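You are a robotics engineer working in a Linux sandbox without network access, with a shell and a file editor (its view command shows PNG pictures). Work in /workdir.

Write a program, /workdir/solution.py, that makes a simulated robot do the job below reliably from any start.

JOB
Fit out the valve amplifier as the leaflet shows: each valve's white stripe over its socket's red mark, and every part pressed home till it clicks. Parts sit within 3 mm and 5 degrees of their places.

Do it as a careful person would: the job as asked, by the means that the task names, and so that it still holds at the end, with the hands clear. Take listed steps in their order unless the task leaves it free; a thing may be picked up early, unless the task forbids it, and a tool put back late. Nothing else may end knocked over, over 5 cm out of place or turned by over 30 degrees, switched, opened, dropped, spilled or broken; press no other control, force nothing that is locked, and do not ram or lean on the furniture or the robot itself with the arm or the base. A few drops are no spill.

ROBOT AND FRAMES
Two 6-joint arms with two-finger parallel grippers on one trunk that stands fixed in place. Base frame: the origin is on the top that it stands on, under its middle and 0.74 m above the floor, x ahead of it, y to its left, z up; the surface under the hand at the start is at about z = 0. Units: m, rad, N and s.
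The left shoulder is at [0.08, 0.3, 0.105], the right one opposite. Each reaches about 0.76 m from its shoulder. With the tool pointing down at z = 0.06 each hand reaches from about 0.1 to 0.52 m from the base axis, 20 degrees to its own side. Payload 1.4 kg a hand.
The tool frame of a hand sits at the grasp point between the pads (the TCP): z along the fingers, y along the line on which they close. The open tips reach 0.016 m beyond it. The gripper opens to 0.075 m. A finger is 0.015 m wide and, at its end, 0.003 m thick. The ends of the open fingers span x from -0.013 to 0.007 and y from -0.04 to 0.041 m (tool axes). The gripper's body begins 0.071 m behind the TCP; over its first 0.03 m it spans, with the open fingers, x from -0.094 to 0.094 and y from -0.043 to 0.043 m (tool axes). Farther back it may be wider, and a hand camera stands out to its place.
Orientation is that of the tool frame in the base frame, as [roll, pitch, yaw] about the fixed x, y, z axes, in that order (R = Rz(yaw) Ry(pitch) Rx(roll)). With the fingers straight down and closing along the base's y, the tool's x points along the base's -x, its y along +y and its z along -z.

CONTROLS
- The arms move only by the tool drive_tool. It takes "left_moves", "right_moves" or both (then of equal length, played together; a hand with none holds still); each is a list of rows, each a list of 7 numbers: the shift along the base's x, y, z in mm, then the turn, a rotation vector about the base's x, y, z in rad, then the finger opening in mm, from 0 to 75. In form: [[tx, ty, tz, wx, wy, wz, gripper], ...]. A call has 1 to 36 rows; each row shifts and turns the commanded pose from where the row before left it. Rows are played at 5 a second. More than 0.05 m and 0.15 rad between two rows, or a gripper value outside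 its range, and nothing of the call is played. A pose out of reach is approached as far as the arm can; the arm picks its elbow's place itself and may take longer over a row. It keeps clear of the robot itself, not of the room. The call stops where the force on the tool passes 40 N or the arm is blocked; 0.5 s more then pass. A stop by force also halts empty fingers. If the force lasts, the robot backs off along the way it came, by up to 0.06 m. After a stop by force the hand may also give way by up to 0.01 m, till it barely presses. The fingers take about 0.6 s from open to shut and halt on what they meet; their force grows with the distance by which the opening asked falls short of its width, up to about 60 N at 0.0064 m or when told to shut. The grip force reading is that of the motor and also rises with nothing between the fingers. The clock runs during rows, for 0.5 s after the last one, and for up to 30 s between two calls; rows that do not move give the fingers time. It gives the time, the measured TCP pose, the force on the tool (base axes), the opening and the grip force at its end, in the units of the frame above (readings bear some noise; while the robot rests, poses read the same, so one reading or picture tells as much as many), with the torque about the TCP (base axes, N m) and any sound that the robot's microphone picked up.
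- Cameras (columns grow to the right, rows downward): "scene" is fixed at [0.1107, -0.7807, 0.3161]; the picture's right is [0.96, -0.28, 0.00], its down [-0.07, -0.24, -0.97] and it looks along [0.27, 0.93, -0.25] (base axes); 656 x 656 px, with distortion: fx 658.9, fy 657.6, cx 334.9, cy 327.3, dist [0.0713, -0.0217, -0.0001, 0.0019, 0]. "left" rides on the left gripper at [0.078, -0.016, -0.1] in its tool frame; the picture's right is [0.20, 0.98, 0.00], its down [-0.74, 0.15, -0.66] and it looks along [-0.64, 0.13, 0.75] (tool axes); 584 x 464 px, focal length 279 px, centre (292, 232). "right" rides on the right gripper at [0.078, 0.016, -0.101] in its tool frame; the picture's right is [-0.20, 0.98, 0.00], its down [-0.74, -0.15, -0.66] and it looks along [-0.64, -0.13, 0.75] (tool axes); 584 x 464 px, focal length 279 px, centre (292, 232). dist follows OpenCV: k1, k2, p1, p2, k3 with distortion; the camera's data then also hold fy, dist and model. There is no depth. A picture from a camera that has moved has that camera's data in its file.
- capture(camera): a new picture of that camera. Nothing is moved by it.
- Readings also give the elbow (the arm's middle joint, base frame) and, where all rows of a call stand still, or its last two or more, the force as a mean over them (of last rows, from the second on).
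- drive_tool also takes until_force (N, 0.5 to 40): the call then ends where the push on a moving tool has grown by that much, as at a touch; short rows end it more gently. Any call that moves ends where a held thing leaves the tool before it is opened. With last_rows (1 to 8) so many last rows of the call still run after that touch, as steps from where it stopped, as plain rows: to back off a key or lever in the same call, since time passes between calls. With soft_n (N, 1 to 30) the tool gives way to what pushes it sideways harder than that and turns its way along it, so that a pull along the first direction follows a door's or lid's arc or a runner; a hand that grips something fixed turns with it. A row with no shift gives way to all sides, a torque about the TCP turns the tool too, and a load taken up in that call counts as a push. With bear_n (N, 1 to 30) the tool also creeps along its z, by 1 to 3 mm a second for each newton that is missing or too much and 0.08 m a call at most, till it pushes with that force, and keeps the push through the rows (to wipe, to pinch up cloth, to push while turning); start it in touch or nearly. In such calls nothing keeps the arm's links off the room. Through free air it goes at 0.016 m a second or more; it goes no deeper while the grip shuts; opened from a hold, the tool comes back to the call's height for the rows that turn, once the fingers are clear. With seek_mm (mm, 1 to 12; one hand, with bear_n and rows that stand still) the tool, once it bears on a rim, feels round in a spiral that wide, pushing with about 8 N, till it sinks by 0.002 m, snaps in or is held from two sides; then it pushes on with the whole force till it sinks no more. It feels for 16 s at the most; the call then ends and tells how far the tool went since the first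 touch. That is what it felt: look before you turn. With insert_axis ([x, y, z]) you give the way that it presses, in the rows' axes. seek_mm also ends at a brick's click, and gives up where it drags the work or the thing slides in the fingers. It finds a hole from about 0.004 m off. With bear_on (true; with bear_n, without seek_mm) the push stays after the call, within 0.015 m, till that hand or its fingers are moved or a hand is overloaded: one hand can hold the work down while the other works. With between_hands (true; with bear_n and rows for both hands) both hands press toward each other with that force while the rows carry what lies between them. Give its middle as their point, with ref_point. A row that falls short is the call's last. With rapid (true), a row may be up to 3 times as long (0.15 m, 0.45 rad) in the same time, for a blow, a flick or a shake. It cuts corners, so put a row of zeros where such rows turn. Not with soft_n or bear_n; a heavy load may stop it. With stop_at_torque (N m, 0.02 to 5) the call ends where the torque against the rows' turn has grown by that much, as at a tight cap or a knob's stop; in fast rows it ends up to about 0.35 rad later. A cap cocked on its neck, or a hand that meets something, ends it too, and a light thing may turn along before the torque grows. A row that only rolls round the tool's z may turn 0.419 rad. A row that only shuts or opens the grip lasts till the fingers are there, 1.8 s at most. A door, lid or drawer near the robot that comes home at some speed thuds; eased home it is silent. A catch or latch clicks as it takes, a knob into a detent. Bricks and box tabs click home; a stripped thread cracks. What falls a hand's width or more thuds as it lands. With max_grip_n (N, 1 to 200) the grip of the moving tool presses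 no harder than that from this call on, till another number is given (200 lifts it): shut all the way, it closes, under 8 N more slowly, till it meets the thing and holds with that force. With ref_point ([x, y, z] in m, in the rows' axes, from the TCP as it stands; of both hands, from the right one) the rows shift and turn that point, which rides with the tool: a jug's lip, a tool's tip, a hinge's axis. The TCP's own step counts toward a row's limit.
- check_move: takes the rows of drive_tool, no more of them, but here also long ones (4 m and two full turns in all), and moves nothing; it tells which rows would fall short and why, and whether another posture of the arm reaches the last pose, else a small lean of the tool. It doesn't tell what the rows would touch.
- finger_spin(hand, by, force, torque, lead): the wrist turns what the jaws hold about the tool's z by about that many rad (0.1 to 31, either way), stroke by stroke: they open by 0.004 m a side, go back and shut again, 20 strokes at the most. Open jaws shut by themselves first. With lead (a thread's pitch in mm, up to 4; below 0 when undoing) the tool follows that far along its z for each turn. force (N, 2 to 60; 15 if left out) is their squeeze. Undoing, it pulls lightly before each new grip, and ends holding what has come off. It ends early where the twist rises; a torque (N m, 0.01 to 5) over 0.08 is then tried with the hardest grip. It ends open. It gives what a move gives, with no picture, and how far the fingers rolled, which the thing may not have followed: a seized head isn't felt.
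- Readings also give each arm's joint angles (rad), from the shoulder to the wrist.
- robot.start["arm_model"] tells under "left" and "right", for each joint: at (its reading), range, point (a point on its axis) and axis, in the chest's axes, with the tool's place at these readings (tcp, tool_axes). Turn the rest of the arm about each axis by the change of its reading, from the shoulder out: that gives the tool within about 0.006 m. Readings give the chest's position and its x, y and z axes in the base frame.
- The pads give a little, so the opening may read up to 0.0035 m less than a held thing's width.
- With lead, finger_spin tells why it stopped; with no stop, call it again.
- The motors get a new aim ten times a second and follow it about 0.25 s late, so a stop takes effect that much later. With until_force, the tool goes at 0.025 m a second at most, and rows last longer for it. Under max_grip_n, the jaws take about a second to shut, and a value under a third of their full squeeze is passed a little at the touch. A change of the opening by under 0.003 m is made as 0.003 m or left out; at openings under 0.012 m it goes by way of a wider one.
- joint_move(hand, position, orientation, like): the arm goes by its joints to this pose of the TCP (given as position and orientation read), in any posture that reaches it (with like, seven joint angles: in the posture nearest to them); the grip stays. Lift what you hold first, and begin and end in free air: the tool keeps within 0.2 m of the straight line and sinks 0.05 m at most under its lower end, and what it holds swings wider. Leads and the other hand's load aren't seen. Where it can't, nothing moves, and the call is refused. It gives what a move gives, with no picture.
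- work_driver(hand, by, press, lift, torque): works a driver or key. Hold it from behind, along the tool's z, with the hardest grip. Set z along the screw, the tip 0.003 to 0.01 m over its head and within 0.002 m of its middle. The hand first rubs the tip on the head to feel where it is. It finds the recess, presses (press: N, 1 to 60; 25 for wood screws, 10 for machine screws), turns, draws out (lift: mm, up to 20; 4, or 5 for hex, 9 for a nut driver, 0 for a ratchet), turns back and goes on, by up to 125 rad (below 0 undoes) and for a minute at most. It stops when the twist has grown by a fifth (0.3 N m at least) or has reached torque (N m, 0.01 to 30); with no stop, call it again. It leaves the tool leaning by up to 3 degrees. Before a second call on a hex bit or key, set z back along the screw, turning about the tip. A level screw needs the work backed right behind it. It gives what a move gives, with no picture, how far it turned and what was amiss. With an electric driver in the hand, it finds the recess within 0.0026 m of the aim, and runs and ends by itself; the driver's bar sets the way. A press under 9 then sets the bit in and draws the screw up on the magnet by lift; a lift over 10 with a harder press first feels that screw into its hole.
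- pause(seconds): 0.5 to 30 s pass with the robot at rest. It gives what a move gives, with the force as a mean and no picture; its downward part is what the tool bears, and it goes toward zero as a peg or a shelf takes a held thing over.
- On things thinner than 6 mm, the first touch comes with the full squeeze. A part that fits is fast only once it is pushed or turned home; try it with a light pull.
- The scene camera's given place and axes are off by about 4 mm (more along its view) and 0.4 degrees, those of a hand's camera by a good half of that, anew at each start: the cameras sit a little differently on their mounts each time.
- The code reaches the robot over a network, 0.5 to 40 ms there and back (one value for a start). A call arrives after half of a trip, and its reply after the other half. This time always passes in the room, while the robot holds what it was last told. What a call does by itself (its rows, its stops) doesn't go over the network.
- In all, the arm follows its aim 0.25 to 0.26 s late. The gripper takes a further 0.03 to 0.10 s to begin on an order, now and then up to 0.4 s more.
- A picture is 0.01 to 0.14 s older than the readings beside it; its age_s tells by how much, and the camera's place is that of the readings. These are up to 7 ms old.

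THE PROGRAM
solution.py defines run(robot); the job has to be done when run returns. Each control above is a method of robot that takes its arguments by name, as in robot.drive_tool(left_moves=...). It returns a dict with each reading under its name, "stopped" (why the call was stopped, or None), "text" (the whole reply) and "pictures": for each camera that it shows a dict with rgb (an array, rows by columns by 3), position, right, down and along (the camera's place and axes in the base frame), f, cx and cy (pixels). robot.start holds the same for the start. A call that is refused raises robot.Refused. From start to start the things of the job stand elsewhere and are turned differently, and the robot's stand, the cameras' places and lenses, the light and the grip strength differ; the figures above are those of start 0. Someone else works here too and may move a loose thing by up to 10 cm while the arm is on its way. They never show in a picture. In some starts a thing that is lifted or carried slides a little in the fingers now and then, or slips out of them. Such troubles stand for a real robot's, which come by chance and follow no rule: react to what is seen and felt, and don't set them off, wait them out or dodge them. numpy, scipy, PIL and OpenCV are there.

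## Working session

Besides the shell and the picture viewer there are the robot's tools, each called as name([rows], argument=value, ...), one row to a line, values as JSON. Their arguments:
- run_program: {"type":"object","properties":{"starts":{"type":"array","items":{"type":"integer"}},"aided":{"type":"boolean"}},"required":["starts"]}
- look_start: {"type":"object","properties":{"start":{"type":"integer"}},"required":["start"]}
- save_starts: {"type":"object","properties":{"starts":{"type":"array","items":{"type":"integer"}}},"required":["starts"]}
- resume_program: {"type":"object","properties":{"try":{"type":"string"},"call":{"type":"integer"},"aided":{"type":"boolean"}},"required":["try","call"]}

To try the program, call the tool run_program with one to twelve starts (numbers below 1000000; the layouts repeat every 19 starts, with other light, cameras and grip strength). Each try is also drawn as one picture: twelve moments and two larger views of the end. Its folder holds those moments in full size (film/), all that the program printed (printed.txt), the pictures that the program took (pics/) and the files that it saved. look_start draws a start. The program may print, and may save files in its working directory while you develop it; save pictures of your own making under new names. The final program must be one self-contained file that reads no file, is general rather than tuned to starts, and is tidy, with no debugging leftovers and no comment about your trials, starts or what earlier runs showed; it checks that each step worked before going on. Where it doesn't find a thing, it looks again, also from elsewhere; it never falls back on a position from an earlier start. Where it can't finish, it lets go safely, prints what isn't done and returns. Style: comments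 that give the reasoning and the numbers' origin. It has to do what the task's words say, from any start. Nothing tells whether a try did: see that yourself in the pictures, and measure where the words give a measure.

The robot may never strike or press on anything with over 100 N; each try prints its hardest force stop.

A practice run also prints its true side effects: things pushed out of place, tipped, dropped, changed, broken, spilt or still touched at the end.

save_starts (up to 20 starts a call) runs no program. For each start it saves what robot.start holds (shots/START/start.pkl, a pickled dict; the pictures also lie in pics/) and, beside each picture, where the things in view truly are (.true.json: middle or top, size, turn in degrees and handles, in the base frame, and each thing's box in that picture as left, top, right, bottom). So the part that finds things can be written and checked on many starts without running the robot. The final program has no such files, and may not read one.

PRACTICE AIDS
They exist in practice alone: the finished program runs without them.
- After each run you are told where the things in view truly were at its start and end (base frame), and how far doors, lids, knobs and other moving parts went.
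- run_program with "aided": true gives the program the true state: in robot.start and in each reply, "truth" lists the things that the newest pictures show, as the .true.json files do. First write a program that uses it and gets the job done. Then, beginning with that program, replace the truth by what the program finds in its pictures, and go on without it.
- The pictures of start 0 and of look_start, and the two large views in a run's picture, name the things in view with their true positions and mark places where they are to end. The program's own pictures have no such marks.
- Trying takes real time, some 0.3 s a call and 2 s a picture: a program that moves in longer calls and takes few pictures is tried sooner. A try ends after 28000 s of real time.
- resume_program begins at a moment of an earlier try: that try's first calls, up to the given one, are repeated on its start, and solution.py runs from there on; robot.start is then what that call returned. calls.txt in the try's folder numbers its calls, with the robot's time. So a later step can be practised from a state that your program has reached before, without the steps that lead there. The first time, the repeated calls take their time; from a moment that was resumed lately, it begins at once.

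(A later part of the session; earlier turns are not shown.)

```bash
cd /workdir && wc -l src/*.py && cat src/g_arm.py
```

```text
   157 src/a_geometry.py
   250 src/b_edges.py
    46 src/b_maps.py
    49 src/c_hand.py
   168 src/d_things.py
    97 src/e_belief.py
    94 src/f_chain.py
   215 src/g_arm.py
   131 src/h_cell.py
   150 src/i_plan.py
   106 src/j_grasp.py
    48 src/j_views.py
   260 src/k_search.py
   138 src/l_task.py
   139 src/m_seat.py
    76 src/n_job.py
  2124 total


# ---------------------------------------------------------------- an arm

class Trouble(Exception):
    """A step did not work out; the text says what was seen or felt."""


class NoWay(Trouble):
    """No way to a pose was found, and nothing has moved."""


# How far the arm's foot, the joints' readings and the camera's mount are off at the outset, and
# what is left over when these are known. That rest changes with the posture.
FOOT_SHIFT, FOOT_TURN = np.array([7.0, 7.0, 2.5]), np.array([0.5, 0.8, 0.4])
OFFSET_SPREAD = np.diag((np.array([0.6, 0.6, 1.0, 2.0, 1.7, 3.2]) * DEG) ** 2)
LENS_SPREAD = spread_of(2.2, 0.3)
WOBBLE_SPREAD = spread_of(0.8, 0.22)
# Half the backlash of each joint. Those that gravity loads always rest on one side of theirs.
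BACKLASH = np.array([0.16, 0.02, 0.04, 0.02, 0.05, 0.12]) * DEG
WIDE_OPEN = 75 * MM
# Enough for a firm push on a part; a valve's glass bears it.
GRIP_FORCE = 45.0
# N m a radian that a joint pushes with when it trails its aim, from pushes against a fixed thing.
STIFFNESS = np.array([80.0, 80.0, 80.0, 10.5, 10.5, 10.5])


class Arm:
    """Joint angles are true ones, as far as they are known, except read and aim: the motors' own."""

    def __init__(self, cell, side):
        self.cell, self.side, self.sign = cell, side, 1 if side == "left" else -1
        self.chain = Chain(cell.state, side)
        self.base = self.chain.points[0] * [1, 1, 0]
        self.refused = np.zeros((0, 6))
        self.take_readings()
        self.blank = Picture(cell.state["pictures"][side])
        mount = inverse(self.chain.tool(self.read)) @ self.blank.read
        mask_own_hand(self.blank, mount, 0.0)
        self.foot = cell.belief.add(np.eye(4), spread_of(FOOT_SHIFT, FOOT_TURN, self.base))
        self.offsets = cell.belief.add(np.zeros(6), OFFSET_SPREAD)
        self.backlash = cell.belief.add(np.zeros(6), np.diag(BACKLASH ** 2))
        self.wobble = cell.belief.add(np.eye(4), WOBBLE_SPREAD)
        self.lens = cell.belief.add(mount, LENS_SPREAD)
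        self.palm = palm_balls(mount[:3, 3])
        self.aim, self.lag = self.read, np.zeros(6)
        self.order, self.load, self.calibrations = WIDE_OPEN, None, 0
        # High up on its own side, out of the other's way.
        self.parking = pose(self.base + [0.2, 0.1 * self.sign, 0.27], tool_turn(25 * DEG * self.sign, 30 * DEG))
        self.parked = self.solve(self.parking)[0]

    def reading(self, name):
        return np.array(self.cell.state[f"{self.side}_{name}"])

    def take_readings(self):
        """The tool's pose is given more finely than the joints, so these are worked out from it."""
        tool = pose(self.reading("position"), Rotation.from_euler("xyz", self.reading("orientation")).as_matrix())
        self.read = self.chain.solve(tool, self.reading("joint angles")[self.chain.real])[0][0]

    def opening(self):
        return float(self.reading("gripper_width"))

    def joints(self):
        return self.read + self.offsets.value + self.backlash.value

    def tool(self, joints):
        return self.foot.value @ self.chain.tool(joints) @ self.wobble.value

    def place(self):
        return self.tool(self.joints())

    def camera(self):
        return self.place() @ self.lens.value

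    def unknowns(self):
        return [self.foot, self.offsets, self.backlash, self.wobble]

    def solve(self, goals, seeds=None):
        """Joint angles for true tool poses, and the angle left to a joint's end (-1: not met)."""
        joints, met = self.chain.solve(inverse(self.foot.value) @ goals @ inverse(self.wobble.value), seeds)
        return joints, np.where(met, self.chain.slack(joints - self.offsets.value), -1.0)

    def balls(self, joints, opening):
        """Centres and radii of balls that fill the arm: fingers first, then palm, then links."""
        links = self.foot.value @ self.chain.links(joints)
        tool = links[..., 5, :, :] @ self.chain.rest_tool
        hand = np.vstack([finger_balls(opening), self.palm])
        centres = [hand[:, :3] @ np.swapaxes(tool[..., :3, :3], -1, -2) + tool[..., None, :3, 3]]
        at = self.chain.pivots(links)
        axis = links[..., 4, :3, :3] @ self.chain.axes[4]
        # The wrist's two motors, the forearm, and the outer part of the upper arm.
        wrist = [at[..., 4, :] + 0.035 * axis, at[..., 4, :], (at[..., 3, :] + at[..., 4, :]) / 2]
        bones = [at[..., a, :] + share * (at[..., b, :] - at[..., a, :])
                 for a, b in ((3, 2), (2, 1)) for share in np.linspace(0, 0.85, 6)]
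        centres.append(np.stack(wrist + bones, -2))
        return np.concatenate(centres, -2), np.r_[hand[:, 3], np.full(len(wrist), 0.036), np.full(len(bones), 0.045)]

    def shape(self):
        return Balls(*self.balls(self.joints(), self.opening()))

    def play(self, aims, rest=1, **options):
        """Aims the motors at these postures, one to a row. Returns why the arm stopped, if it did."""
        before, aims = self.read, np.array([self.aim, *aims])
        tools = self.chain.tool(aims)
        rows = [np.r_[(b[:3, 3] - a[:3, 3]) / MM, turn_vector(b[:3, :3] @ a[:3, :3].T)] for a, b in zip(tools, tools[1:])]
        rows = [[float(x) for x in (*row, self.order / MM)] for row in rows + [np.zeros(6)] * rest]
        for first in range(0, len(rows), 36):
            state = self.cell.take(self.cell.robot.drive_tool(**{f"{self.side}_moves": rows[first:first + 36]}, **options))
            stop, short = state["stopped"], re.search(r"\(row (\d+): ([^;]*); short by ([\d.]+) m", state["text"])
            self.aim = self.read if stop else aims[-1]
            if short and not stop:
                # The motors keep the aim that they got to, partway through that row.
                row, stop = first + int(short[1]), short[2]
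                way = row - min(1.0, float(short[3]) / MM / max(length(rows[row - 1][:3]), 1.0))
                self.aim = np.array([np.interp(way, np.arange(len(aims)), angles) for angles in aims.T])
                self.refused = np.vstack([self.refused, self.aim])
            if stop:
                break
        self.forget(self.read - before)
        if self.load and ("left the tool" in str(stop) or self.opening() < 8 * MM):
            lost = self.unload()
            self.fingers(min(WIDE_OPEN, (2 * lost.kind.widest + 12) * MM))
            raise Trouble(f"the {lost.kind.name} has left the hand")
        return stop

    def unload(self):
        """The part in the hand is from now on taken to stand upright where the hand had it."""
        thing, place = self.load, self.load.place()
        self.load, thing.bearer = None, None
        self.cell.belief.reset(thing.own, upright(*place[:3, 3], yaw_of(place)), spread_of(1.5, np.array([0.2, 0.2, 2])))
        return thing

    def move(self, aims):
        """Plays a move through free air."""
        stop = self.play(aims)
        if stop:
            raise Trouble(f"the {self.side} arm stopped: {stop}")
        # Friction leaves the joints a little off by chance; a load keeps them off. Averaging tells which.
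        self.lag = self.lag + 0.3 * (self.aim - self.read - self.lag)

    def grips(self, kind):
        """The pads give up to 3.5 mm, and a valve's glass is 2 mm slimmer than its widest part."""
        return -6 * MM < self.opening() - 2 * kind.widest * MM < 4 * MM

    def forget(self, move):
        """What the pictures told of the passing errors holds the less, the more the joints move."""
        keep = 0.97 * math.exp(-length(move))
        self.cell.belief.fade(self.wobble, keep, WOBBLE_SPREAD)
        self.wobble.value = nudge(keep * step_between(np.eye(4), self.wobble.value))
        self.cell.belief.fade(self.backlash, 0.8 * np.exp(-np.abs(move) / BACKLASH), np.diag(BACKLASH ** 2) / 2)
        self.backlash.value = np.clip(self.backlash.value - move, -BACKLASH, BACKLASH)

    def aims_for(self, goals):
        joints, slack = self.solve(np.asarray(goals), self.joints())
        if slack.min() < 0:
            raise Trouble(f"the {self.side} arm does not reach")
        return joints - self.offsets.value + self.lag

    def follow(self, corners, gap):
        """Goes by the joints through these postures, slowly at the two ends and where the gap is small."""
        corners = np.array([self.aim + self.offsets.value - self.lag, *corners])
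        path = np.vstack([np.linspace(a, b, 2 + int(np.abs(b - a).max() / 0.02)) for a, b in zip(corners, corners[1:])])
        tools = self.chain.tool(path)
        turns = length(turn_vector(tools[1:, :3, :3] @ tools[:-1, :3, :3].transpose(0, 2, 1)))
        steps = np.maximum(length(np.diff(tools[:, :3, 3], axis=0)), 0.3 * turns) + 1e-9
        rows = np.r_[0, np.cumsum(steps / np.clip(1.5 * gap(path[1:]), 10 * MM, 35 * MM))]
        speeds = np.r_[0.4, 0.8, np.ones(int(rows[-1])), 0.8, 0.4]
        marks = rows[-1] * np.cumsum(speeds) / speeds.sum()
        self.move(np.array([np.interp(marks, rows, angles) for angles in path.T]).T - self.offsets.value + self.lag)

    def go(self, goal, pace=12 * MM):
        """Goes straight to a true pose of the tool."""
        here = self.place()
        step = step_between(here, goal)
        count = max(1, math.ceil(max(length(step[:3]), 0.3 * length(step[3:])) / pace))
        self.move(self.aims_for([here @ nudge(step * (i + 1) / count) for i in range(count)]))

    def rise(self, height):
        """Goes straight up by this much, or as far as the joints allow."""
        goals = np.array([raised(self.place(), lift) for lift in np.linspace(0, height, 12)])
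        self.go(goals[np.argmin(np.r_[self.solve(goals[1:], self.joints())[1] > 0.01, False])])

    def settle(self, goal, point, within):
        """Goes to a pose till a point of the tool's frame is within that distance of it sideways.

        Each move ends about 0.7 mm off by chance, so a few tries do more than fine corrections.
        """
        for _ in range(5):
            self.go(goal)
            miss = apply(self.place(), point) - apply(goal, point)
            if length(miss[:2]) < within and abs(miss[2]) < 2 * within:
                break

    def lead(self, joints, force):
        """How far the aims have to lead for the TCP to push straight down with this force.

        The wrist is far softer than the shoulder. A push that is simply aimed lower tips the hand
        and shoves it outward.
        """
        return -force * self.chain.slopes(self.chain.links(joints))[..., 2] / STIFFNESS

    def push(self, start, force, rows):
        """Pushes straight down with this force, below the motors' tool pose start."""
        sunk = self.chain.tool(self.read)[2, 3] - start[2, 3]
        joints = self.chain.solve(raised(start, sunk), self.read)[0][0]
        return self.play(np.linspace(self.aim, joints + self.lag + self.lead(joints, force), rows + 1)[1:], rest=2)

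    def ease_off(self, start):
        """Takes the strain out of the arm, so that it does not spring when the fingers open."""
        self.push(start, 0.0, 7)
        self.play(np.linspace(self.aim, self.read, 3)[1:])

    def fingers(self, opening):
        self.order = opening
        self.play([], rest=2, max_grip_n=GRIP_FORCE)
```

```bash
cd /workdir && cat src/l_task.py src/m_seat.py src/n_job.py
```

```text
# ---------------------------------------------------------------- taking and putting down

def heading_of(tool):
    return math.atan2(-tool[0, 1], tool[1, 1])


def in_hand_spread(thing, shift, turn):
    """Deviations in tool axes, about the TCP. The turns are those of a part 100 mm tall: a short
    one has less of a lever to be turned by, and its pictures could not tell a turn from a shift."""
    tool = inverse(thing.own.value)
    return spread_of(np.array(shift), np.array(turn) * max(0.25, thing.kind.height / 100), tool[:3, 3], tool[:3, :3])


def slide_spread(thing):
    """A part slides between the pads, mostly downward, and turns about the line they close on."""
    drop = spread_of(min(8, thing.kind.height / 7), 0, axes=np.diag([0, 0, 1]))
    return in_hand_spread(thing, (1.5, 0.3, 1.5), (1.5, 6, 1.5)) + drop


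def check_hold(cell, arm, step, picture):
    """Measures the part in the hand, which may have slid, and sees that it is still held well."""
    thing = arm.load
    if not cell.measure(picture, thing, slide_spread(thing)).good:
        raise Trouble(f"the {step.name} does not show where the hand had it")
    tcp = inverse(thing.own.value)[:3, 3]
    if tcp[2] - step.grip > step.leeway:
        raise Trouble(f"the {step.name} has slid in the fingers")


# A part that was shoved by about this much is still made out at a glance.
SHOVE = spread_of(np.array([8, 8, 0.5]), np.array([0.2, 0.2, 6]))


def take(cell, thing, step, grasp, lift=30 * MM):
    arm = grasp.arm

    def hold(height):
        foot = thing.place()
        return pose(foot[:3, 3] + (step.grip + height) * UP, tool_turn(yaw_of(foot) + grasp.heading, grasp.tilt))

    def check():
        picture = Shot(cell, arm)
        if not cell.measure(picture, thing, SHOVE).good:
            raise Trouble(f"the {thing.kind.name} is not where it was")
        return picture
    park(cell, cell.other(arm))
    above, arm.order = hover_height(cell, thing.place(), step), step.opening
    travel(cell, arm, hold(above))
    picture = check()
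    for other in cell.loose():
        if other is not thing:
            cell.measure(picture, other)
    arm.go(hold(above - 10 * MM))
    arm.go(hold(8 * MM))
    check()
    arm.settle(hold(0), np.zeros(3), 1.2 * MM)
    own, thing.home = inverse(arm.place()) @ thing.place(), thing.place()
    arm.fingers(0)
    if not arm.grips(thing.kind):
        arm.fingers(step.opening)
        raise Trouble(f"the fingers missed the {thing.kind.name}")
    # The pads centre the part between them.
    own[1, 3] -= apply(own, step.grip * UP)[1]
    thing.bearer, thing.own.value, arm.load = arm, own, thing
    cell.belief.reset(thing.own, own, in_hand_spread(thing, (1.5, 0.6, 1.5), (2.5, 2.5, 1.0)))
    arm.go(raised(arm.place(), lift))
    check_hold(cell, arm, step, Shot(cell, arm))


def let_go(arm, step):
    arm.unload()
    arm.fingers(step.release)


def put_down(cell, arm, step, place):
    """Sets the part, which is right above a place, down there till it bears, and lets go."""
    thing = arm.load
    arm.settle(raised(place, 3 * MM) @ inverse(thing.own.value), thing.own.value[:3, 3], 1.2 * MM)
    start = arm.chain.tool(arm.read)
    for _ in range(3):
        arm.push(start, 4.0, 4)
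    arm.ease_off(start)
    let_go(arm, step)
    arm.rise(step.exit)


def carry_to(cell, arm, step, place):
    hold = inverse(arm.load.own.value)
    travel(cell, arm, raised(place, 30 * MM) @ hold)
    cell.measure(Shot(cell, arm), arm.load, slide_spread(arm.load))
    put_down(cell, arm, step, place)


def twist(cell, valve, step, angle, grasp):
    """Turns a valve on its stand, lifted so little that its pins stay in the ring."""
    take(cell, valve, step, grasp, lift=4 * MM)
    count = math.ceil(abs(angle) / (30 * DEG))
    for done in range(1, count + 1):
        place = valve.home @ upright(0, 0, 0, angle * done / count)
        grasp.arm.go(raised(place, 4 * MM) @ inverse(valve.own.value))
    put_down(cell, grasp.arm, step, place)
    cell.measure(Shot(cell, grasp.arm), valve, SHOVE)


def bare_spots(cell):
    """Places between the arms where a picture shows a plain surface, the plainest first."""
    spots = area_of((0.11, -0.2), (0.35, 0.2), 0.03).reshape(-1, 3)
    for solid in Room.POST[:1] + [solid for thing in cell.things for solid in thing.solids()]:
        spots = spots[solid.distance(spots + 0.01 * UP) > 0.055]
    disc = area_of((-0.04, -0.04), (0.04, 0.04), 0.005).reshape(-1, 3)
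    points = spots[:, None] + disc[length(disc) < 0.042]
    search, roughness = Search(cell), np.full(len(spots), np.inf)
    for _ in range(2):
        picture = search.look_at(spots)
        pixels = picture.pixels(apply(inverse(picture.camera()), points))
        colours = picture.sample(pixels)
        hues = colours / (colours.sum(-1, keepdims=True) + 30)
        rough = colours.std(1).mean(-1) / (colours.mean((1, 2)) + 10) + 10 * hues.std(1).mean(-1)
        roughness = np.where(picture.shows(pixels).all(1), np.minimum(rough, roughness), roughness)
    return spots[[i for i in np.argsort(roughness)[:16] if roughness[i] < 0.2]]


def relay(cell, thing, step, picks, seats):
    """Sets a part down where an arm that can seat it has a better hold of it."""
    ways = []
    for spot in map(pose, bare_spots(cell)):
        there = {arm: pick_costs(cell, arm, thing, step, spot) for arm in cell.arms}
        onward = min(Grasp(arm, there[arm], seats[arm], False).cost for arm in cell.arms)
        for arm in cell.arms:
            grasp = Grasp(arm, picks[arm], there[arm], False)
            ways.append((grasp.cost + onward + 0.02 * len(ways), grasp, spot))
    cost, grasp, spot = min(ways, key=lambda way: way[0], default=(np.inf, None, None))
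    if np.isfinite(cost):
        take(cell, thing, step, grasp)
        carry_to(cell, grasp.arm, step, spot @ upright(0, 0, 0, grasp.put_heading - grasp.heading))
        cell.measure(Shot(cell, grasp.arm), thing, SHOVE)


# ---------------------------------------------------------------- seating a part

class Seating:
    """Brings the part in an arm's hand home, watched by both hands' cameras."""

    def __init__(self, cell, arm, step, heading):
        self.cell, self.arm, self.step, self.heading = cell, arm, step, heading
        self.thing, self.eyes, self.clicks = arm.load, [arm], cell.clicks

    def place(self, height, aside=(0, 0, 0)):
        """The part's pose at a height above its seat; aside is in x, y and yaw."""
        yaw = 0.0 if self.step.keyed else self.heading - heading_of(inverse(self.thing.own.value))
        return self.cell.amplifier.place() @ self.step.seat @ upright(*aside[:2], height, yaw + aside[2])

    def goal(self, height, aside=(0, 0, 0)):
        return self.place(height, aside) @ inverse(self.thing.own.value)

    def offset(self):
        """The part's pose, from its seat."""
        return inverse(self.cell.amplifier.place() @ self.step.seat) @ self.thing.place()

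    def unknowns(self):
        return self.thing.unknowns() + self.cell.amplifier.unknowns()

    def depth(self):
        return self.step.mouth - self.offset()[2, 3]

    def clicked(self):
        return self.cell.clicks > self.clicks

    def look(self, play):
        cell, thing = self.cell, self.thing
        cell.belief.loosen(thing.own, play ** 2 * in_hand_spread(thing, (1, 0.2, 1), (1, 2, 1)))
        found = expected = 0.0
        for arm in self.eyes:
            picture = Shot(cell, arm)
            for other in [cell.amplifier] + cell.fitted():
                fit = cell.measure(picture, other)
                found, expected = found + fit.found, expected + fit.expected
            cell.measure(picture, thing, slide_spread(thing) if arm is self.arm else None)
        if expected > 80 and found < 0.33 * expected:
            raise Trouble("the amplifier is not where it was")

    def call_helper(self):
        helper, step = self.cell.other(self.arm), self.step
        heights = step.clear + 30 * MM, 0.0, step.mouth + 4 * MM
        postures = self.arm.solve(np.array([self.goal(height) for height in heights]), self.arm.joints())[0]
        views = side_views(self.cell, helper, self.thing, self.place(heights[-1]), postures)
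        helper.order = 0.0
        while views and helper not in self.eyes:
            try:
                travel(self.cell, helper, views[0])
                self.eyes.append(helper)
            except NoWay:
                views = [view for view in views if length(view[:3, 3] - views[0][:3, 3]) > 0.12]

    def note_rim(self):
        """A part that rests on the rim tells its height, which one camera alone judges worst."""
        resting = self.offset()
        resting[2, 3] = self.step.mouth - 0.5 * MM
        touch = Fit(resting, np.diag([0, 0, 1, 0, 0, 0]) / MM ** 2, np.zeros(6))
        self.cell.belief.loosen(self.thing.own, in_hand_spread(self.thing, (0.7, 0.1, 0.7), (0.3, 0.3, 0.3)))
        self.cell.belief.learn(self.offset, self.unknowns(), touch, np.zeros((6, 6)))

    def enter(self):
        """Sets the part down on its mouth, again and again, till it sinks in.

        Dragging it about would only bend the soft wrist. Each landing is a little off by chance,
        and what the landings have in common is trimmed away. Later ones spiral outward.
        """
        arm, step, trim = self.arm, self.step, np.zeros(3)
        for attempt in range(24):
            if attempt % 3 == 0:
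                arm.go(self.goal(step.mouth + 5 * MM, trim), pace=6 * MM)
                self.look(0.4)
            wide = math.sqrt(max(attempt - 4, 0))
            spot = wide * np.array([0.55 * MM * math.cos(2.4 * attempt), 0.55 * MM * math.sin(2.4 * attempt),
                                    step.keyed * DEG * math.sin(1.9 * attempt)])
            aims = arm.aims_for([self.goal(step.mouth + z * MM, spot + trim) for z in (5, 5, 3.5, 2, 0.5, -1)])
            arm.play(np.vstack([np.linspace(arm.aim, aims[0], 4)[1:-1], aims, aims[-1] + arm.lead(arm.read, 1.0)]))
            landing, start = self.offset(), arm.chain.tool(arm.read)
            arm.push(start, 7.0, 4)
            if self.depth() > 1.0 * MM:
                # Pins whose tips have caught in their holes may still bind till they are turned a little.
                for turn in (0, 3, -3)[:1 + 2 * step.keyed]:
                    turned = pose(start[:3, 3], about_z(turn * DEG) @ start[:3, :3])
                    arm.push(turned, 12.0, 3)
                    if self.depth() > step.sunk or self.clicked():
                        return turned
                arm.push(start, 7.0, 2)
            self.note_rim()
            trim[:2] -= 0.5 * (landing[:2, 3] - spot[:2])
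        raise Trouble(f"the {step.name} does not find its way in")

    def press(self, start):
        """Pushes harder step by step till the part clicks, then eases off."""
        for force in np.arange(16.0, FIRM, 4):
            if self.clicked() or self.arm.push(start, force, 3):
                break
        self.arm.ease_off(start)

    def regrip(self):
        """Lets a part that is jammed in its guide right itself, and takes it anew."""
        arm, thing = self.arm, self.thing
        self.look(1.0)
        place = self.place(self.offset()[2, 3])
        hold = pose(place[:3, 3] + self.step.grip * UP, arm.place()[:3, :3])
        let_go(arm, self.step)
        arm.settle(hold, np.zeros(3), 1.0 * MM)
        arm.fingers(0)
        if not arm.grips(thing.kind):
            arm.fingers(self.step.release)
            raise Trouble(f"the fingers missed the {self.step.name}")
        thing.bearer, thing.own.value, arm.load = arm, inverse(arm.place()) @ place, thing
        self.cell.belief.reset(thing.own, thing.own.value, in_hand_spread(thing, (1.5, 0.6, 1.5), (2, 2, 1.5)))

    def run(self):
        cell, arm, thing, step = self.cell, self.arm, self.thing, self.step
        travel(cell, arm, self.goal(step.clear + 25 * MM))
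        self.call_helper()
        self.look(1.0)
        arm.settle(self.goal(step.clear + 8 * MM), thing.own.value[:3, 3], 1.2 * MM)
        for _ in range(3):
            self.press(self.enter())
            if not self.clicked():
                self.regrip()
                self.press(arm.chain.tool(arm.read))
            if self.clicked():
                break
        else:
            raise Trouble(f"the {step.name} does not click")
        yaw = yaw_of(self.offset())
        let_go(arm, step)
        thing.bearer = cell.amplifier
        cell.belief.reset(thing.own, step.seat @ upright(0, 0, 0, yaw), spread_of(0.3, np.array([0.4, 0.4, 2])))
        step.done = True
        arm.rise(step.exit)


# ---------------------------------------------------------------- the job

def wake(cell):
    """Lifts the hands out from among the parts, and measures where their cameras sit."""
    for arm in cell.arms:
        here = arm.place()[:3, 3]
        # The wrist can't keep the fingers plumb that high up, so they swing outward on the way.
        arm.go(pose([*here[:2], 0.24], tool_turn(bearing(arm, here), 32 * DEG)), pace=25 * MM)
    for arm in cell.arms:
        park(cell, arm)
        if not cell.find_fingers(arm):
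            arm.go(arm.parking @ upright(0, 0, 0, 40 * DEG * arm.sign))
            cell.find_fingers(arm)
            arm.go(arm.parking)


def choose(cell, step):
    """The part for a step and the best way to hold it, turned or set elsewhere first if need be."""
    for last in (False, False, True):
        ways = []
        things = [thing for thing in cell.loose() if thing.kind is step.kind]
        for thing in [thing for thing in things if step.over_seat(cell, thing)] or things:
            picks = {arm: pick_costs(cell, arm, thing, step, thing.place()) for arm in cell.arms}
            seats = {arm: seat_costs(cell, arm, thing, step) for arm in cell.arms}
            ways += [(Grasp(arm, picks[arm], seats[arm], step.keyed), thing, picks, seats) for arm in cell.arms]
        # Of two alike parts the nearer one comes first, since it stands in the way of the other.
        grasp, thing, picks, seats = min(ways, key=lambda way: min(way[0].cost, 99) + 3 * way[1].place()[0, 3])
        if step.keyed:
            cost, angle, turning = min((way for arm in cell.arms for way in twists(arm, picks[arm], seats[arm], step)),
                                       key=lambda way: way[0])
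        else:
            cost = min(costs.min() for costs in seats.values()) + 0.5
        if last or grasp.cost <= cost + 1.5 or step.over_seat(cell, thing):
            break
        if step.keyed:
            twist(cell, thing, step, angle, turning)
        else:
            relay(cell, thing, step, picks, seats)
    if not np.isfinite(grasp.cost):
        raise Trouble(f"no hand can bring the {step.name} to its place")
    return thing, grasp


def fit_part(cell, step):
    thing, grasp = choose(cell, step)
    take(cell, thing, step, grasp)
    Seating(cell, grasp.arm, step, grasp.put_heading).run()


def empty_hands(cell, step):
    """Puts a part that is still held back where it came from."""
    for arm in cell.arms:
        if arm.load:
            arm.rise(20 * MM)
            park(cell, cell.other(arm))
            carry_to(cell, arm, step, arm.load.home)


def run(robot):
    cell, steps, setbacks = Cell(robot), leaflet(), 0
    wake(cell)
    while steps and setbacks < 8:
        try:
            empty_hands(cell, steps[0])
            survey(cell, steps)
            for step in steps:
                fit_part(cell, step)
        except (Trouble, robot.Refused) as trouble:
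            setbacks += 1
            print(f"Looking again, since {trouble}.")
        steps = [step for step in steps if not step.done]
    for arm in cell.arms:
        park(cell, arm)
    print("Not done: " + ", ".join(step.name for step in steps) if steps else "All parts have clicked home.")
```

```bash
cd /workdir && cat src/a_geometry.py src/c_hand.py src/d_things.py src/e_belief.py
```

```text
import math
import re

import cv2
import numpy as np
from scipy.spatial.transform import Rotation

MM = 0.001
DEG = math.pi / 180
UP = np.array([0.0, 0.0, 1.0])


# ---------------------------------------------------------------- geometry
# A pose is a 4 x 4 matrix that takes a thing's own coordinates to its parent's.

def pose(position=(0, 0, 0), turn=None):
    out = np.eye(4)
    out[:3, 3] = position
    if turn is not None:
        out[:3, :3] = turn
    return out


def inverse(a):
    return pose(-a[:3, :3].T @ a[:3, 3], a[:3, :3].T)


def apply(a, points):
    return np.asarray(points) @ a[:3, :3].T + a[:3, 3]


def turn_by(vector):
    return cv2.Rodrigues(np.array(vector, float))[0]


def turn_vector(turn):
    return Rotation.from_matrix(turn).as_rotvec()


def about_z(angle):
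    return turn_by([0, 0, angle])


def upright(x, y, z=0.0, yaw=0.0):
    return pose([x, y, z], about_z(yaw))


def raised(a, by):
    return pose(by * UP) @ a


def yaw_of(a):
    return math.atan2(a[1, 0] - a[0, 1], a[0, 0] + a[1, 1])


def lean_of(a):
    return math.acos(min(1.0, a[2, 2]))


def wrap(angle):
    return (angle + math.pi) % (2 * math.pi) - math.pi


def length(v):
    return np.linalg.norm(v, axis=-1)


def unit(v):
    return v / np.maximum(length(v), 1e-12)[..., None]


def nudge(step):
    """The pose that shifts by step[:3] and turns by the rotation vector step[3:]."""
    return pose(step[:3], turn_by(step[3:]))


def step_between(a, b):
    """The step, in a's own axes, for which a @ nudge(step) is b."""
    d = inverse(a) @ b
    return np.r_[d[:3, 3], turn_vector(d[:3, :3])]


class Solid:
    """An upright cylinder (one half width) or box (two) standing on the origin of its pose."""

    def __init__(self, place, half, height):
        self.place, self.half, self.height = place, np.atleast_1d(half), height

    def moved(self, by):
        return Solid(by @ self.place, self.half, self.height)

    def middle(self):
        return apply(self.place, self.height / 2 * UP)

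    def size(self):
        """How far it reaches from its middle."""
        return math.hypot(*self.half, self.height / 2)

    def distance(self, points):
        p = (points - self.place[:3, 3]) @ self.place[:3, :3]
        rise = np.abs(p[..., 2] - self.height / 2) - self.height / 2
        if len(self.half) == 1:
            over = np.stack([np.hypot(p[..., 0], p[..., 1]) - self.half[0], rise], -1)
        else:
            over = np.concatenate([np.abs(p[..., :2]) - self.half, rise[..., None]], -1)
        return length(np.maximum(over, 0)) + np.minimum(over.max(-1), 0)

    def hides(self, eye, points):
        """Which points lie behind the solid. One on its near surface does not."""
        back = inverse(self.place)
        start = apply(back, eye)
        ray = apply(back, points) - start
        ray = np.where(np.abs(ray) < 1e-9, 1e-9, ray)
        spans = [(-start[2] / ray[:, 2], (self.height - start[2]) / ray[:, 2])]
        if len(self.half) == 1:
            a, b = (ray[:, :2] ** 2).sum(1), ray[:, :2] @ start[:2]
            root = np.sqrt(np.maximum(b * b - a * (start[:2] @ start[:2] - self.half[0] ** 2), 0))
            spans.append(((-b - root) / a, (-b + root) / a))
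        else:
            spans += [((-self.half[i] - start[i]) / ray[:, i], (self.half[i] - start[i]) / ray[:, i])
                      for i in (0, 1)]
        enter = np.maximum(np.max([np.minimum(*s) for s in spans], 0), 0)
        leave = np.minimum(np.min([np.maximum(*s) for s in spans], 0), 1)
        return (leave - enter) * length(ray) > 1.5 * MM


class Balls:
    """Something of an awkward shape, such as an arm, filled with balls."""

    def __init__(self, centres, radii):
        self.centres, self.radii = centres, radii

    def moved(self, by):
        return Balls(apply(by, self.centres), self.radii)

    def hides(self, eye, points):
        ray, ahead = points - eye, self.centres - eye
        reach = length(ray)
        along = np.clip(ahead @ (ray / reach[:, None]).T, 0, reach)
        aside = (ahead ** 2).sum(1)[:, None] - 2 * along * (ahead @ (ray / reach[:, None]).T) + along ** 2
        return (aside < self.radii[:, None] ** 2).any(0)


def cylinder(x, y, radius, low, high):
    """In millimetres, as are the other shapes of the things."""
    return Solid(upright(x * MM, y * MM, low * MM), radius * MM, (high - low) * MM)


def box(x, y, half_x, half_y, low, high):
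    return Solid(upright(x * MM, y * MM, low * MM), [half_x * MM, half_y * MM], (high - low) * MM)


def hidden(solids, eye, points):
    out = np.zeros(len(points), bool)
    for solid in solids:
        out |= solid.hides(eye, points)
    return out


# ---------------------------------------------------------------- the hand's shape
# In tool axes and millimetres, from square-on pictures of the gripper. A finger is a wedge: its
# edge on the camera's side is straight, the other sweeps back to the body.
# Rows: z, least x, greatest x, thickness.
FINGER = np.array([[16, -5, 7, 3], [0, -21, 8, 7], [-20, -39, 9, 12], [-40, -62, 9, 20],
                   [-51, -94, 10, 27], [-66, -94, 10, 27]], float)
BODY = (-94, 8, 47, -92, -64)


def finger_corners(side, opening, slices=FINGER):
    inner = opening / MM / 2
    return MM * np.array([[x, side * (inner + out), z] for z, low, high, thick in slices
                          for x in (low, high) for out in (0, thick)])


def mask_own_hand(picture, camera_in_tool, opening, margin=5):
    """Marks the part of a hand camera's picture that the gripper itself fills."""
    low, high, half, back, front = BODY
    body = MM * np.array([[x, y, z] for x in (low, high) for y in (-half - 8, half + 8) for z in (back - 20, front)])
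    pieces = [body] + [finger_corners(side, opening, FINGER[i:i + 2])
                       for side in (-1, 1) for i in range(len(FINGER) - 1)]
    filled = np.zeros_like(picture.open)
    for piece in pieces:
        pixels = picture.pixels(apply(inverse(camera_in_tool), piece))
        cv2.fillConvexPoly(filled, cv2.convexHull(np.rint(pixels).astype(np.int32)), 1)
    picture.open = 1 - cv2.dilate(filled, cv2.getStructuringElement(cv2.MORPH_ELLIPSE, (2 * margin + 1,) * 2))


def finger_balls(opening):
    """Rows of centre and radius of balls that fill both fingers."""
    rows, z = [], FINGER[0, 0] - 2
    while z > FINGER[-1, 0]:
        low, high, thick = (np.interp(-z, -FINGER[:, 0], FINGER[:, i]) for i in (1, 2, 3))
        radius = max(thick / 2, 2.5)
        for x in np.linspace(low + 0.7 * radius, high - 0.7 * radius, 2 + int((high - low) / radius / 2.2)):
            rows += [[x, side * (opening / MM / 2 + thick / 2), z, radius] for side in (-1, 1)]
        z -= 1.4 * radius
    return MM * np.array(rows)


def palm_balls(camera):
    """The same for the gripper's body, its motor, and the camera on its stalk."""
    rows = [[x, y, -78, 16] for x in np.linspace(-82, -4, 5) for y in np.linspace(-35, 35, 4)]
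    rows += [[-82, 0, -100, 16]] + [[-44, 0, z, 32] for z in (-110, -135, -160, -185)]
    eye = camera / MM + [7, 0, -6]
    rows += [[*eye, 18]] + [[*(eye + share * ([-14, 0, -120] - eye)), 8] for share in np.linspace(0.2, 1, 6)]
    return MM * np.array(rows)


# ---------------------------------------------------------------- the things
# Sizes are in millimetres, measured by fitting these outlines to hand-camera pictures from many
# sides. A thing's origin is the middle of its foot; a valve's is the underside of its base.
# Its solids are what a hand keeps clear of, its screens what hides other things from a camera,
# and its cores what hides its own edges. A loose part stands at the height "stands": on a ring on
# a tray, or else on a tray (4 mm) or the table. Its outline scores up to "chance" on other things.

def level(z):
    return np.array([0.0, 0.0, z])


class Amplifier:
    """Its x runs from the balance to the volume shaft; the red marks face its -y."""

    name = "amplifier"
    DECK, SOCKET_TOP, TRANSFORMER_TOP = 46.0, 62.0, 94.0
    SOCKET_Y, SHAFT_X, SHAFT_Y, SHAFT_TOP = -4.0, 36.0, -56.0, 61.0
    # x, radius, thin holes (x, y), thick holes (x, y), the mark's middle and half length
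    SOCKETS = [(-68.0, 20.9, (5.4, -5.54), (6.19, 6.06), -17.4, 2.5),
               (0.0, 15.86, (4.59, -4.7), (5.26, 5.16), -13.3, 1.5),
               (68.0, 20.9, (5.4, -5.54), (6.19, 6.06), -17.4, 2.5)]

    def __init__(self):
        deck = self.DECK
        self.solids = [box(0, 0, 114, 82, 1, deck - 1), cylinder(0, 60, 13.3, deck, 87.2)]
        self.solids += [cylinder(x, self.SOCKET_Y, radius - 0.6, deck, self.SOCKET_TOP)
                        for x, radius, *_ in self.SOCKETS]
        self.solids += [box(side * 55, 60.2, 31.7, 18.9, deck, self.TRANSFORMER_TOP) for side in (-1, 1)]
        self.screens = self.cores = self.solids

    def draw(self, out):
        deck, top, eye, y = self.DECK, self.SOCKET_TOP, out.eye, self.SOCKET_Y
        for x, radius, thin, thick, mark, half in self.SOCKETS:
            out.ring(np.array([x, y, top]), radius - 0.42, LIGHT, half="far")
            out.ring(np.array([x, y, deck]), radius, LIGHT, half="near")
            out.flanks((x, y), [(deck, radius), (top - 1, radius)], LIGHT)
            for side in (-1, 1):
                out.ring(np.array([x + side * thin[0], y + thin[1], top]), 1.43, DARK, 0.6)
                out.ring(np.array([x + side * thick[0], y + thick[1], top]), 1.93, DARK, 0.6)
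                out.line([x + side * 1.16, y + mark - half, top], [x + side * 1.16, y + mark + half, top],
                         [side, 0, 0], DARK, pitch=1.5)
        for side in (-1, 1):
            # The wooden cheeks, the shafts, and those top edges of a transformer that face away.
            out.line([side * 103.16, -80, 45.37], [side * 103.16, 80, 45.37], [-side, 0, 0], RED)
            if side * eye[0] < 114.39:
                out.line([side * 114.39, -80, 45.37], [side * 114.39, 80, 45.37], [side, 0, 0], RED)
            out.ring(np.array([side * self.SHAFT_X, self.SHAFT_Y, self.SHAFT_TOP]), 2.13, ANY, 0.5)
            z = self.TRANSFORMER_TOP
            for edge, way in ((41.3, -1), (79.1, 1)):
                if way * (eye[1] - edge) < 0:
                    out.line([side * 27, edge, z], [side * 83, edge, z], [0, way, 0], DARK)
            for edge, way in ((23.3, -1), (86.8, 1)):
                if way * (side * eye[0] - edge) < 0:
                    out.line([side * edge, 46, z], [side * edge, 75, z], [side * way, 0, 0], DARK)
        out.line([-100, -82.89, deck], [100, -82.89, deck], [0, -1, 0], DARK)
        if eye[1] < 82.27:
            out.line([-100, 82.27, deck], [100, 82.27, deck], [0, 1, 0], DARK)
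        # The blue capacitor and the two printed words.
        out.ring(np.array([0, 60, 87.2]), 13.57, BLUE, half="far")
        out.ring(np.array([0, 60, deck]), 13.57, BLUE, half="near")
        out.flanks((0, 60), [(deck, 13.57), (87.2, 13.57)], BLUE)
        for left, right in ((-80.36, -54.0), (58.15, 83.79)):
            out.line([left, -68.0, deck], [right, -68.0, deck], [0, -1, 0], LIGHT)
            out.line([left, -63.6, deck], [right, -63.6, deck], [0, 1, 0], LIGHT)
            out.line([left, -67, deck], [left, -64.6, deck], [-1, 0, 0], LIGHT)
            out.line([right, -67, deck], [right, -64.6, deck], [1, 0, 0], LIGHT)


class Valve:
    """The white stripe is on the base's -y side."""

    PINS, stands, chance = 14.0, 19.0, 0.2

    def __init__(self, name, colour, radius, base, discs, disc_radius, glass, dome):
        self.name, self.colour, self.radius, self.base = name, colour, radius, base
        self.discs, self.disc_radius, self.glass, self.dome = discs, disc_radius, glass, dome
        self.height = dome[-1][0]
        self.widest = max(radius, max(r for _, r in glass))
        self.solids = [cylinder(0, 0, self.widest, 0, self.height), cylinder(0, 0, 10, -self.PINS, 0)]
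        self.cores = [cylinder(0, 0, radius - 1, 0, base - 1), cylinder(0, 0, 6, *discs),
                      cylinder(0, 0, dome[0][1] - 2, dome[0][0] + 1, dome[0][0] + 4)]
        self.cores += [cylinder(0, 0, disc_radius - 0.5, z - 2, z - 0.2) for z in discs]
        self.screens = self.cores

    def draw(self, out):
        radius, base = self.radius, self.base
        out.flanks((0, 0), [(0.5, radius), (base - 0.5, radius)], self.colour)
        out.ring(level(0), radius - 0.25, self.colour, half="near")
        out.ring(level(base), radius + 0.2, self.colour, half="far")
        for z in self.discs:
            out.ring(level(z), self.disc_radius, LIGHT, half="near")
        out.ring(level(self.dome[0][0]), self.dome[0][1], ANY, half="near")
        out.flanks((0, 0), self.dome)
        out.flanks((0, 0), self.glass, DARK, 0.5)
        if -out.eye[1] > radius + 0.3 * abs(out.eye[0]):
            y = -radius - 0.4
            for side in (-1, 1):
                out.line([side * 1.69, y, 1.5], [side * 1.69, y, base - 0.6], [side, 0, 0], LIGHT, pitch=1.5)


class Guard:
    """A brass cage. Its three rings are drawn; the thin rods between them are not."""

    name, height, widest, stands, chance = "guard", 116.0, 24.7, 3.0, 0.2
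    RINGS = [(0, 11.3, 24.7, 21.2), (56.1, 59.7, 24.7, 21.2), (100.5, 116, 24.4, 21.1)]
    solids, cores = [cylinder(0, 0, widest, 0, height)], []
    screens = [cylinder(0, 0, outer, low, high) for low, high, outer, _ in RINGS]

    def draw(self, out):
        for low, high, outer, inner in self.RINGS:
            out.flanks((0, 0), [(low, outer), (high, outer)], YELLOW)
            if out.eye[2] > high:
                out.ring(level(high), outer, YELLOW, half="far")
                out.ring(level(low), outer, YELLOW, half="near")
                out.bore(low, high, inner, -YELLOW)
        out.ring(level(self.height), 21.1, ANY, 0.5, half="far")
        out.ring(level(self.height), 24.4, ANY, 0.5, half="near")


class Drum:
    """A plain upright cylinder: the can, which has a hole in its top, or a knob."""

    stands, chance = 2.0, 0.3

    def __init__(self, name, radius, height, colour=ANY, hole=0.0):
        self.name, self.widest, self.height, self.colour, self.hole = name, radius, height, colour, hole
        self.solids = self.screens = [cylinder(0, 0, radius, 0, height)]
        self.cores = [cylinder(0, 0, radius - 0.7, 0, height - 0.2)]

    def draw(self, out):
        radius, top = self.widest, level(self.height)
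        out.ring(top, radius, self.colour, half="far")
        out.ring(top, radius, ANY, half="near")
        out.flanks((0, 0), [(1, radius), (self.height, radius)], self.colour)
        out.ring(level(0), radius, self.colour, 0.5, half="near")
        if self.hole:
            out.ring(top, self.hole, DARK)


class OpenFingers:
    """The silhouette of the two fingers at their widest, in tool axes, as their own camera has it."""

    # z, how far the outer edge stands out from the pad, x of the pad's far edge
    EDGES = [(13, 2.25, -9.05), (7, 3.32, -14.56), (0, 4.56, -20.08), (-12, 6.65, -27.93), (-28, 13.21, -38.68)]

    def draw(self, out):
        for side in (-1, 1):
            pad = side * 37.5
            for (z0, out0, x0), (z1, out1, x1) in zip(self.EDGES, self.EDGES[1:]):
                out.line([7.13, pad + side * out0, z0], [7.13, pad + side * out1, z1], [0, side, 0], DARK, pitch=1.5)
                out.line([x0, pad + side * 0.22, z0], [x1, pad + side * 0.22, z1], [-1, 0, 0], DARK, pitch=1.5)
            out.line([-4, pad, 16.49], [5, pad, 16.49], [0, 0, 1], DARK, pitch=1.0)


AMPLIFIER = Amplifier()
LARGE_VALVE = Valve("large valve", DARK, 15.64, 21.05, (32.8, 70.42), 11.79,
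                    [(23, 14.28), (45, 16.98), (57, 18.21), (66, 17.78), (76, 13.5), (86.16, 12.4)],
                    [(86.16, 12.11), (89, 9.74), (92, 3.2), (93, 0.1)])
SMALL_VALVE = Valve("small valve", RED, 13.55, 16.03, (28.69, 49.23), 10.3,
                    [(18, 12.5), (54, 12.5), (59.31, 11.7)],
                    [(59.31, 11.43), (61, 8.5), (63, 4.5), (64, 0.1)])
GUARD = Guard()
CAN = Drum("shield can", 18.05, 86.0, hole=6.54)
BRASS_KNOB = Drum("brass knob", 11.6, 20.0, BRASS)
SILVER_KNOB = Drum("silver knob", 15.5, 20.0)
STAND = Drum("stand", 20.1, 15.0, hole=10.5)


# ---------------------------------------------------------------- what is believed
# One Kalman filter holds the errors of both arms and the poses of all things, so that every
# picture also calibrates the arm that took it.

class Unknown:
    """A pose, or six angles, that the belief estimates; a step of it has six numbers."""

    def __init__(self, value, first):
        self.value, self.span = value, slice(first, first + 6)

    def after(self, step):
        return self.value @ nudge(step) if self.value.ndim == 2 else self.value + step


class Belief:
    def __init__(self):
        self.unknowns, self.spread = [], np.zeros((0, 0))

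    def add(self, value, spread):
        unknown = Unknown(value, len(self.spread))
        self.unknowns.append(unknown)
        self.spread = np.pad(self.spread, (0, 6))
        self.reset(unknown, value, spread)
        return unknown

    def reset(self, unknown, value, spread):
        self.fade(unknown, 0.0, spread)
        unknown.value = value

    def fade(self, unknown, keep, spread):
        """Keeps only a share of what is known of the unknown; spread is that of knowing nothing."""
        keep = keep * np.ones(6)
        self.spread[unknown.span] *= keep[:, None]
        self.spread[:, unknown.span] *= keep
        self.loosen(unknown, (1 - np.outer(keep, keep)) * spread)

    def loosen(self, unknown, spread):
        self.spread[unknown.span, unknown.span] += spread

    def slopes(self, measure, unknowns):
        """How a nudge of the pose measure() grows with the steps of all unknowns."""
        middle, out = measure(), np.zeros((6, len(self.spread)))
        for unknown in unknowns:
            kept = unknown.value
            for i, step in enumerate(1e-5 * np.eye(6)):
                unknown.value = unknown.after(step)
                out[:, unknown.span.start + i] = step_between(middle, measure()) / 1e-5
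                unknown.value = kept
        return out

    def spread_in(self, measure, unknowns):
        slopes = self.slopes(measure, unknowns)
        return slopes @ self.spread @ slopes.T

    def learn(self, measure, unknowns, fit, noise):
        """Takes in a fit of the pose measure(); noise is the error that its edges have in common."""
        soften = np.linalg.inv(np.eye(6) + fit.information @ noise)
        information, drive = soften @ fit.information, soften @ fit.drive
        before = [unknown.value for unknown in self.unknowns]
        step = np.zeros(len(self.spread))
        for _ in range(2):
            slopes = self.slopes(measure, unknowns)
            gain = self.spread @ slopes.T @ np.linalg.inv(np.eye(6) + information @ slopes @ self.spread @ slopes.T)
            step = gain @ (drive + information @ (step_between(measure(), fit.place) + slopes @ step))
            for unknown, value in zip(self.unknowns, before):
                unknown.value = value
                unknown.value = unknown.after(step[unknown.span])
        self.spread = self.spread - gain @ information @ slopes @ self.spread
        self.spread = (self.spread + self.spread.T) / 2


def plausibility(fit, expected, spread):
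    """The log likelihood of a fit, but for a constant, if its pose is expected with this spread."""
    pull = fit.drive + fit.information @ step_between(expected, fit.place)
    widen = np.eye(6) + spread @ fit.information
    return (pull @ np.linalg.solve(widen, spread @ pull) - np.linalg.slogdet(widen)[1]) / 2


class Thing:
    """One thing of the job. Its pose is kept relative to what bears it: a hand, the amplifier, or
    (with no bearer) the table."""

    def __init__(self, belief, kind, place, spread):
        self.kind, self.bearer, self.own = kind, None, belief.add(place, spread)
        self.home = place

    def place(self):
        return self.own.value if self.bearer is None else self.bearer.place() @ self.own.value

    def unknowns(self):
        return [self.own] + (self.bearer.unknowns() if self.bearer else [])

    def solids(self):
        place = self.place()
        return [solid.moved(place) for solid in self.kind.solids]
```

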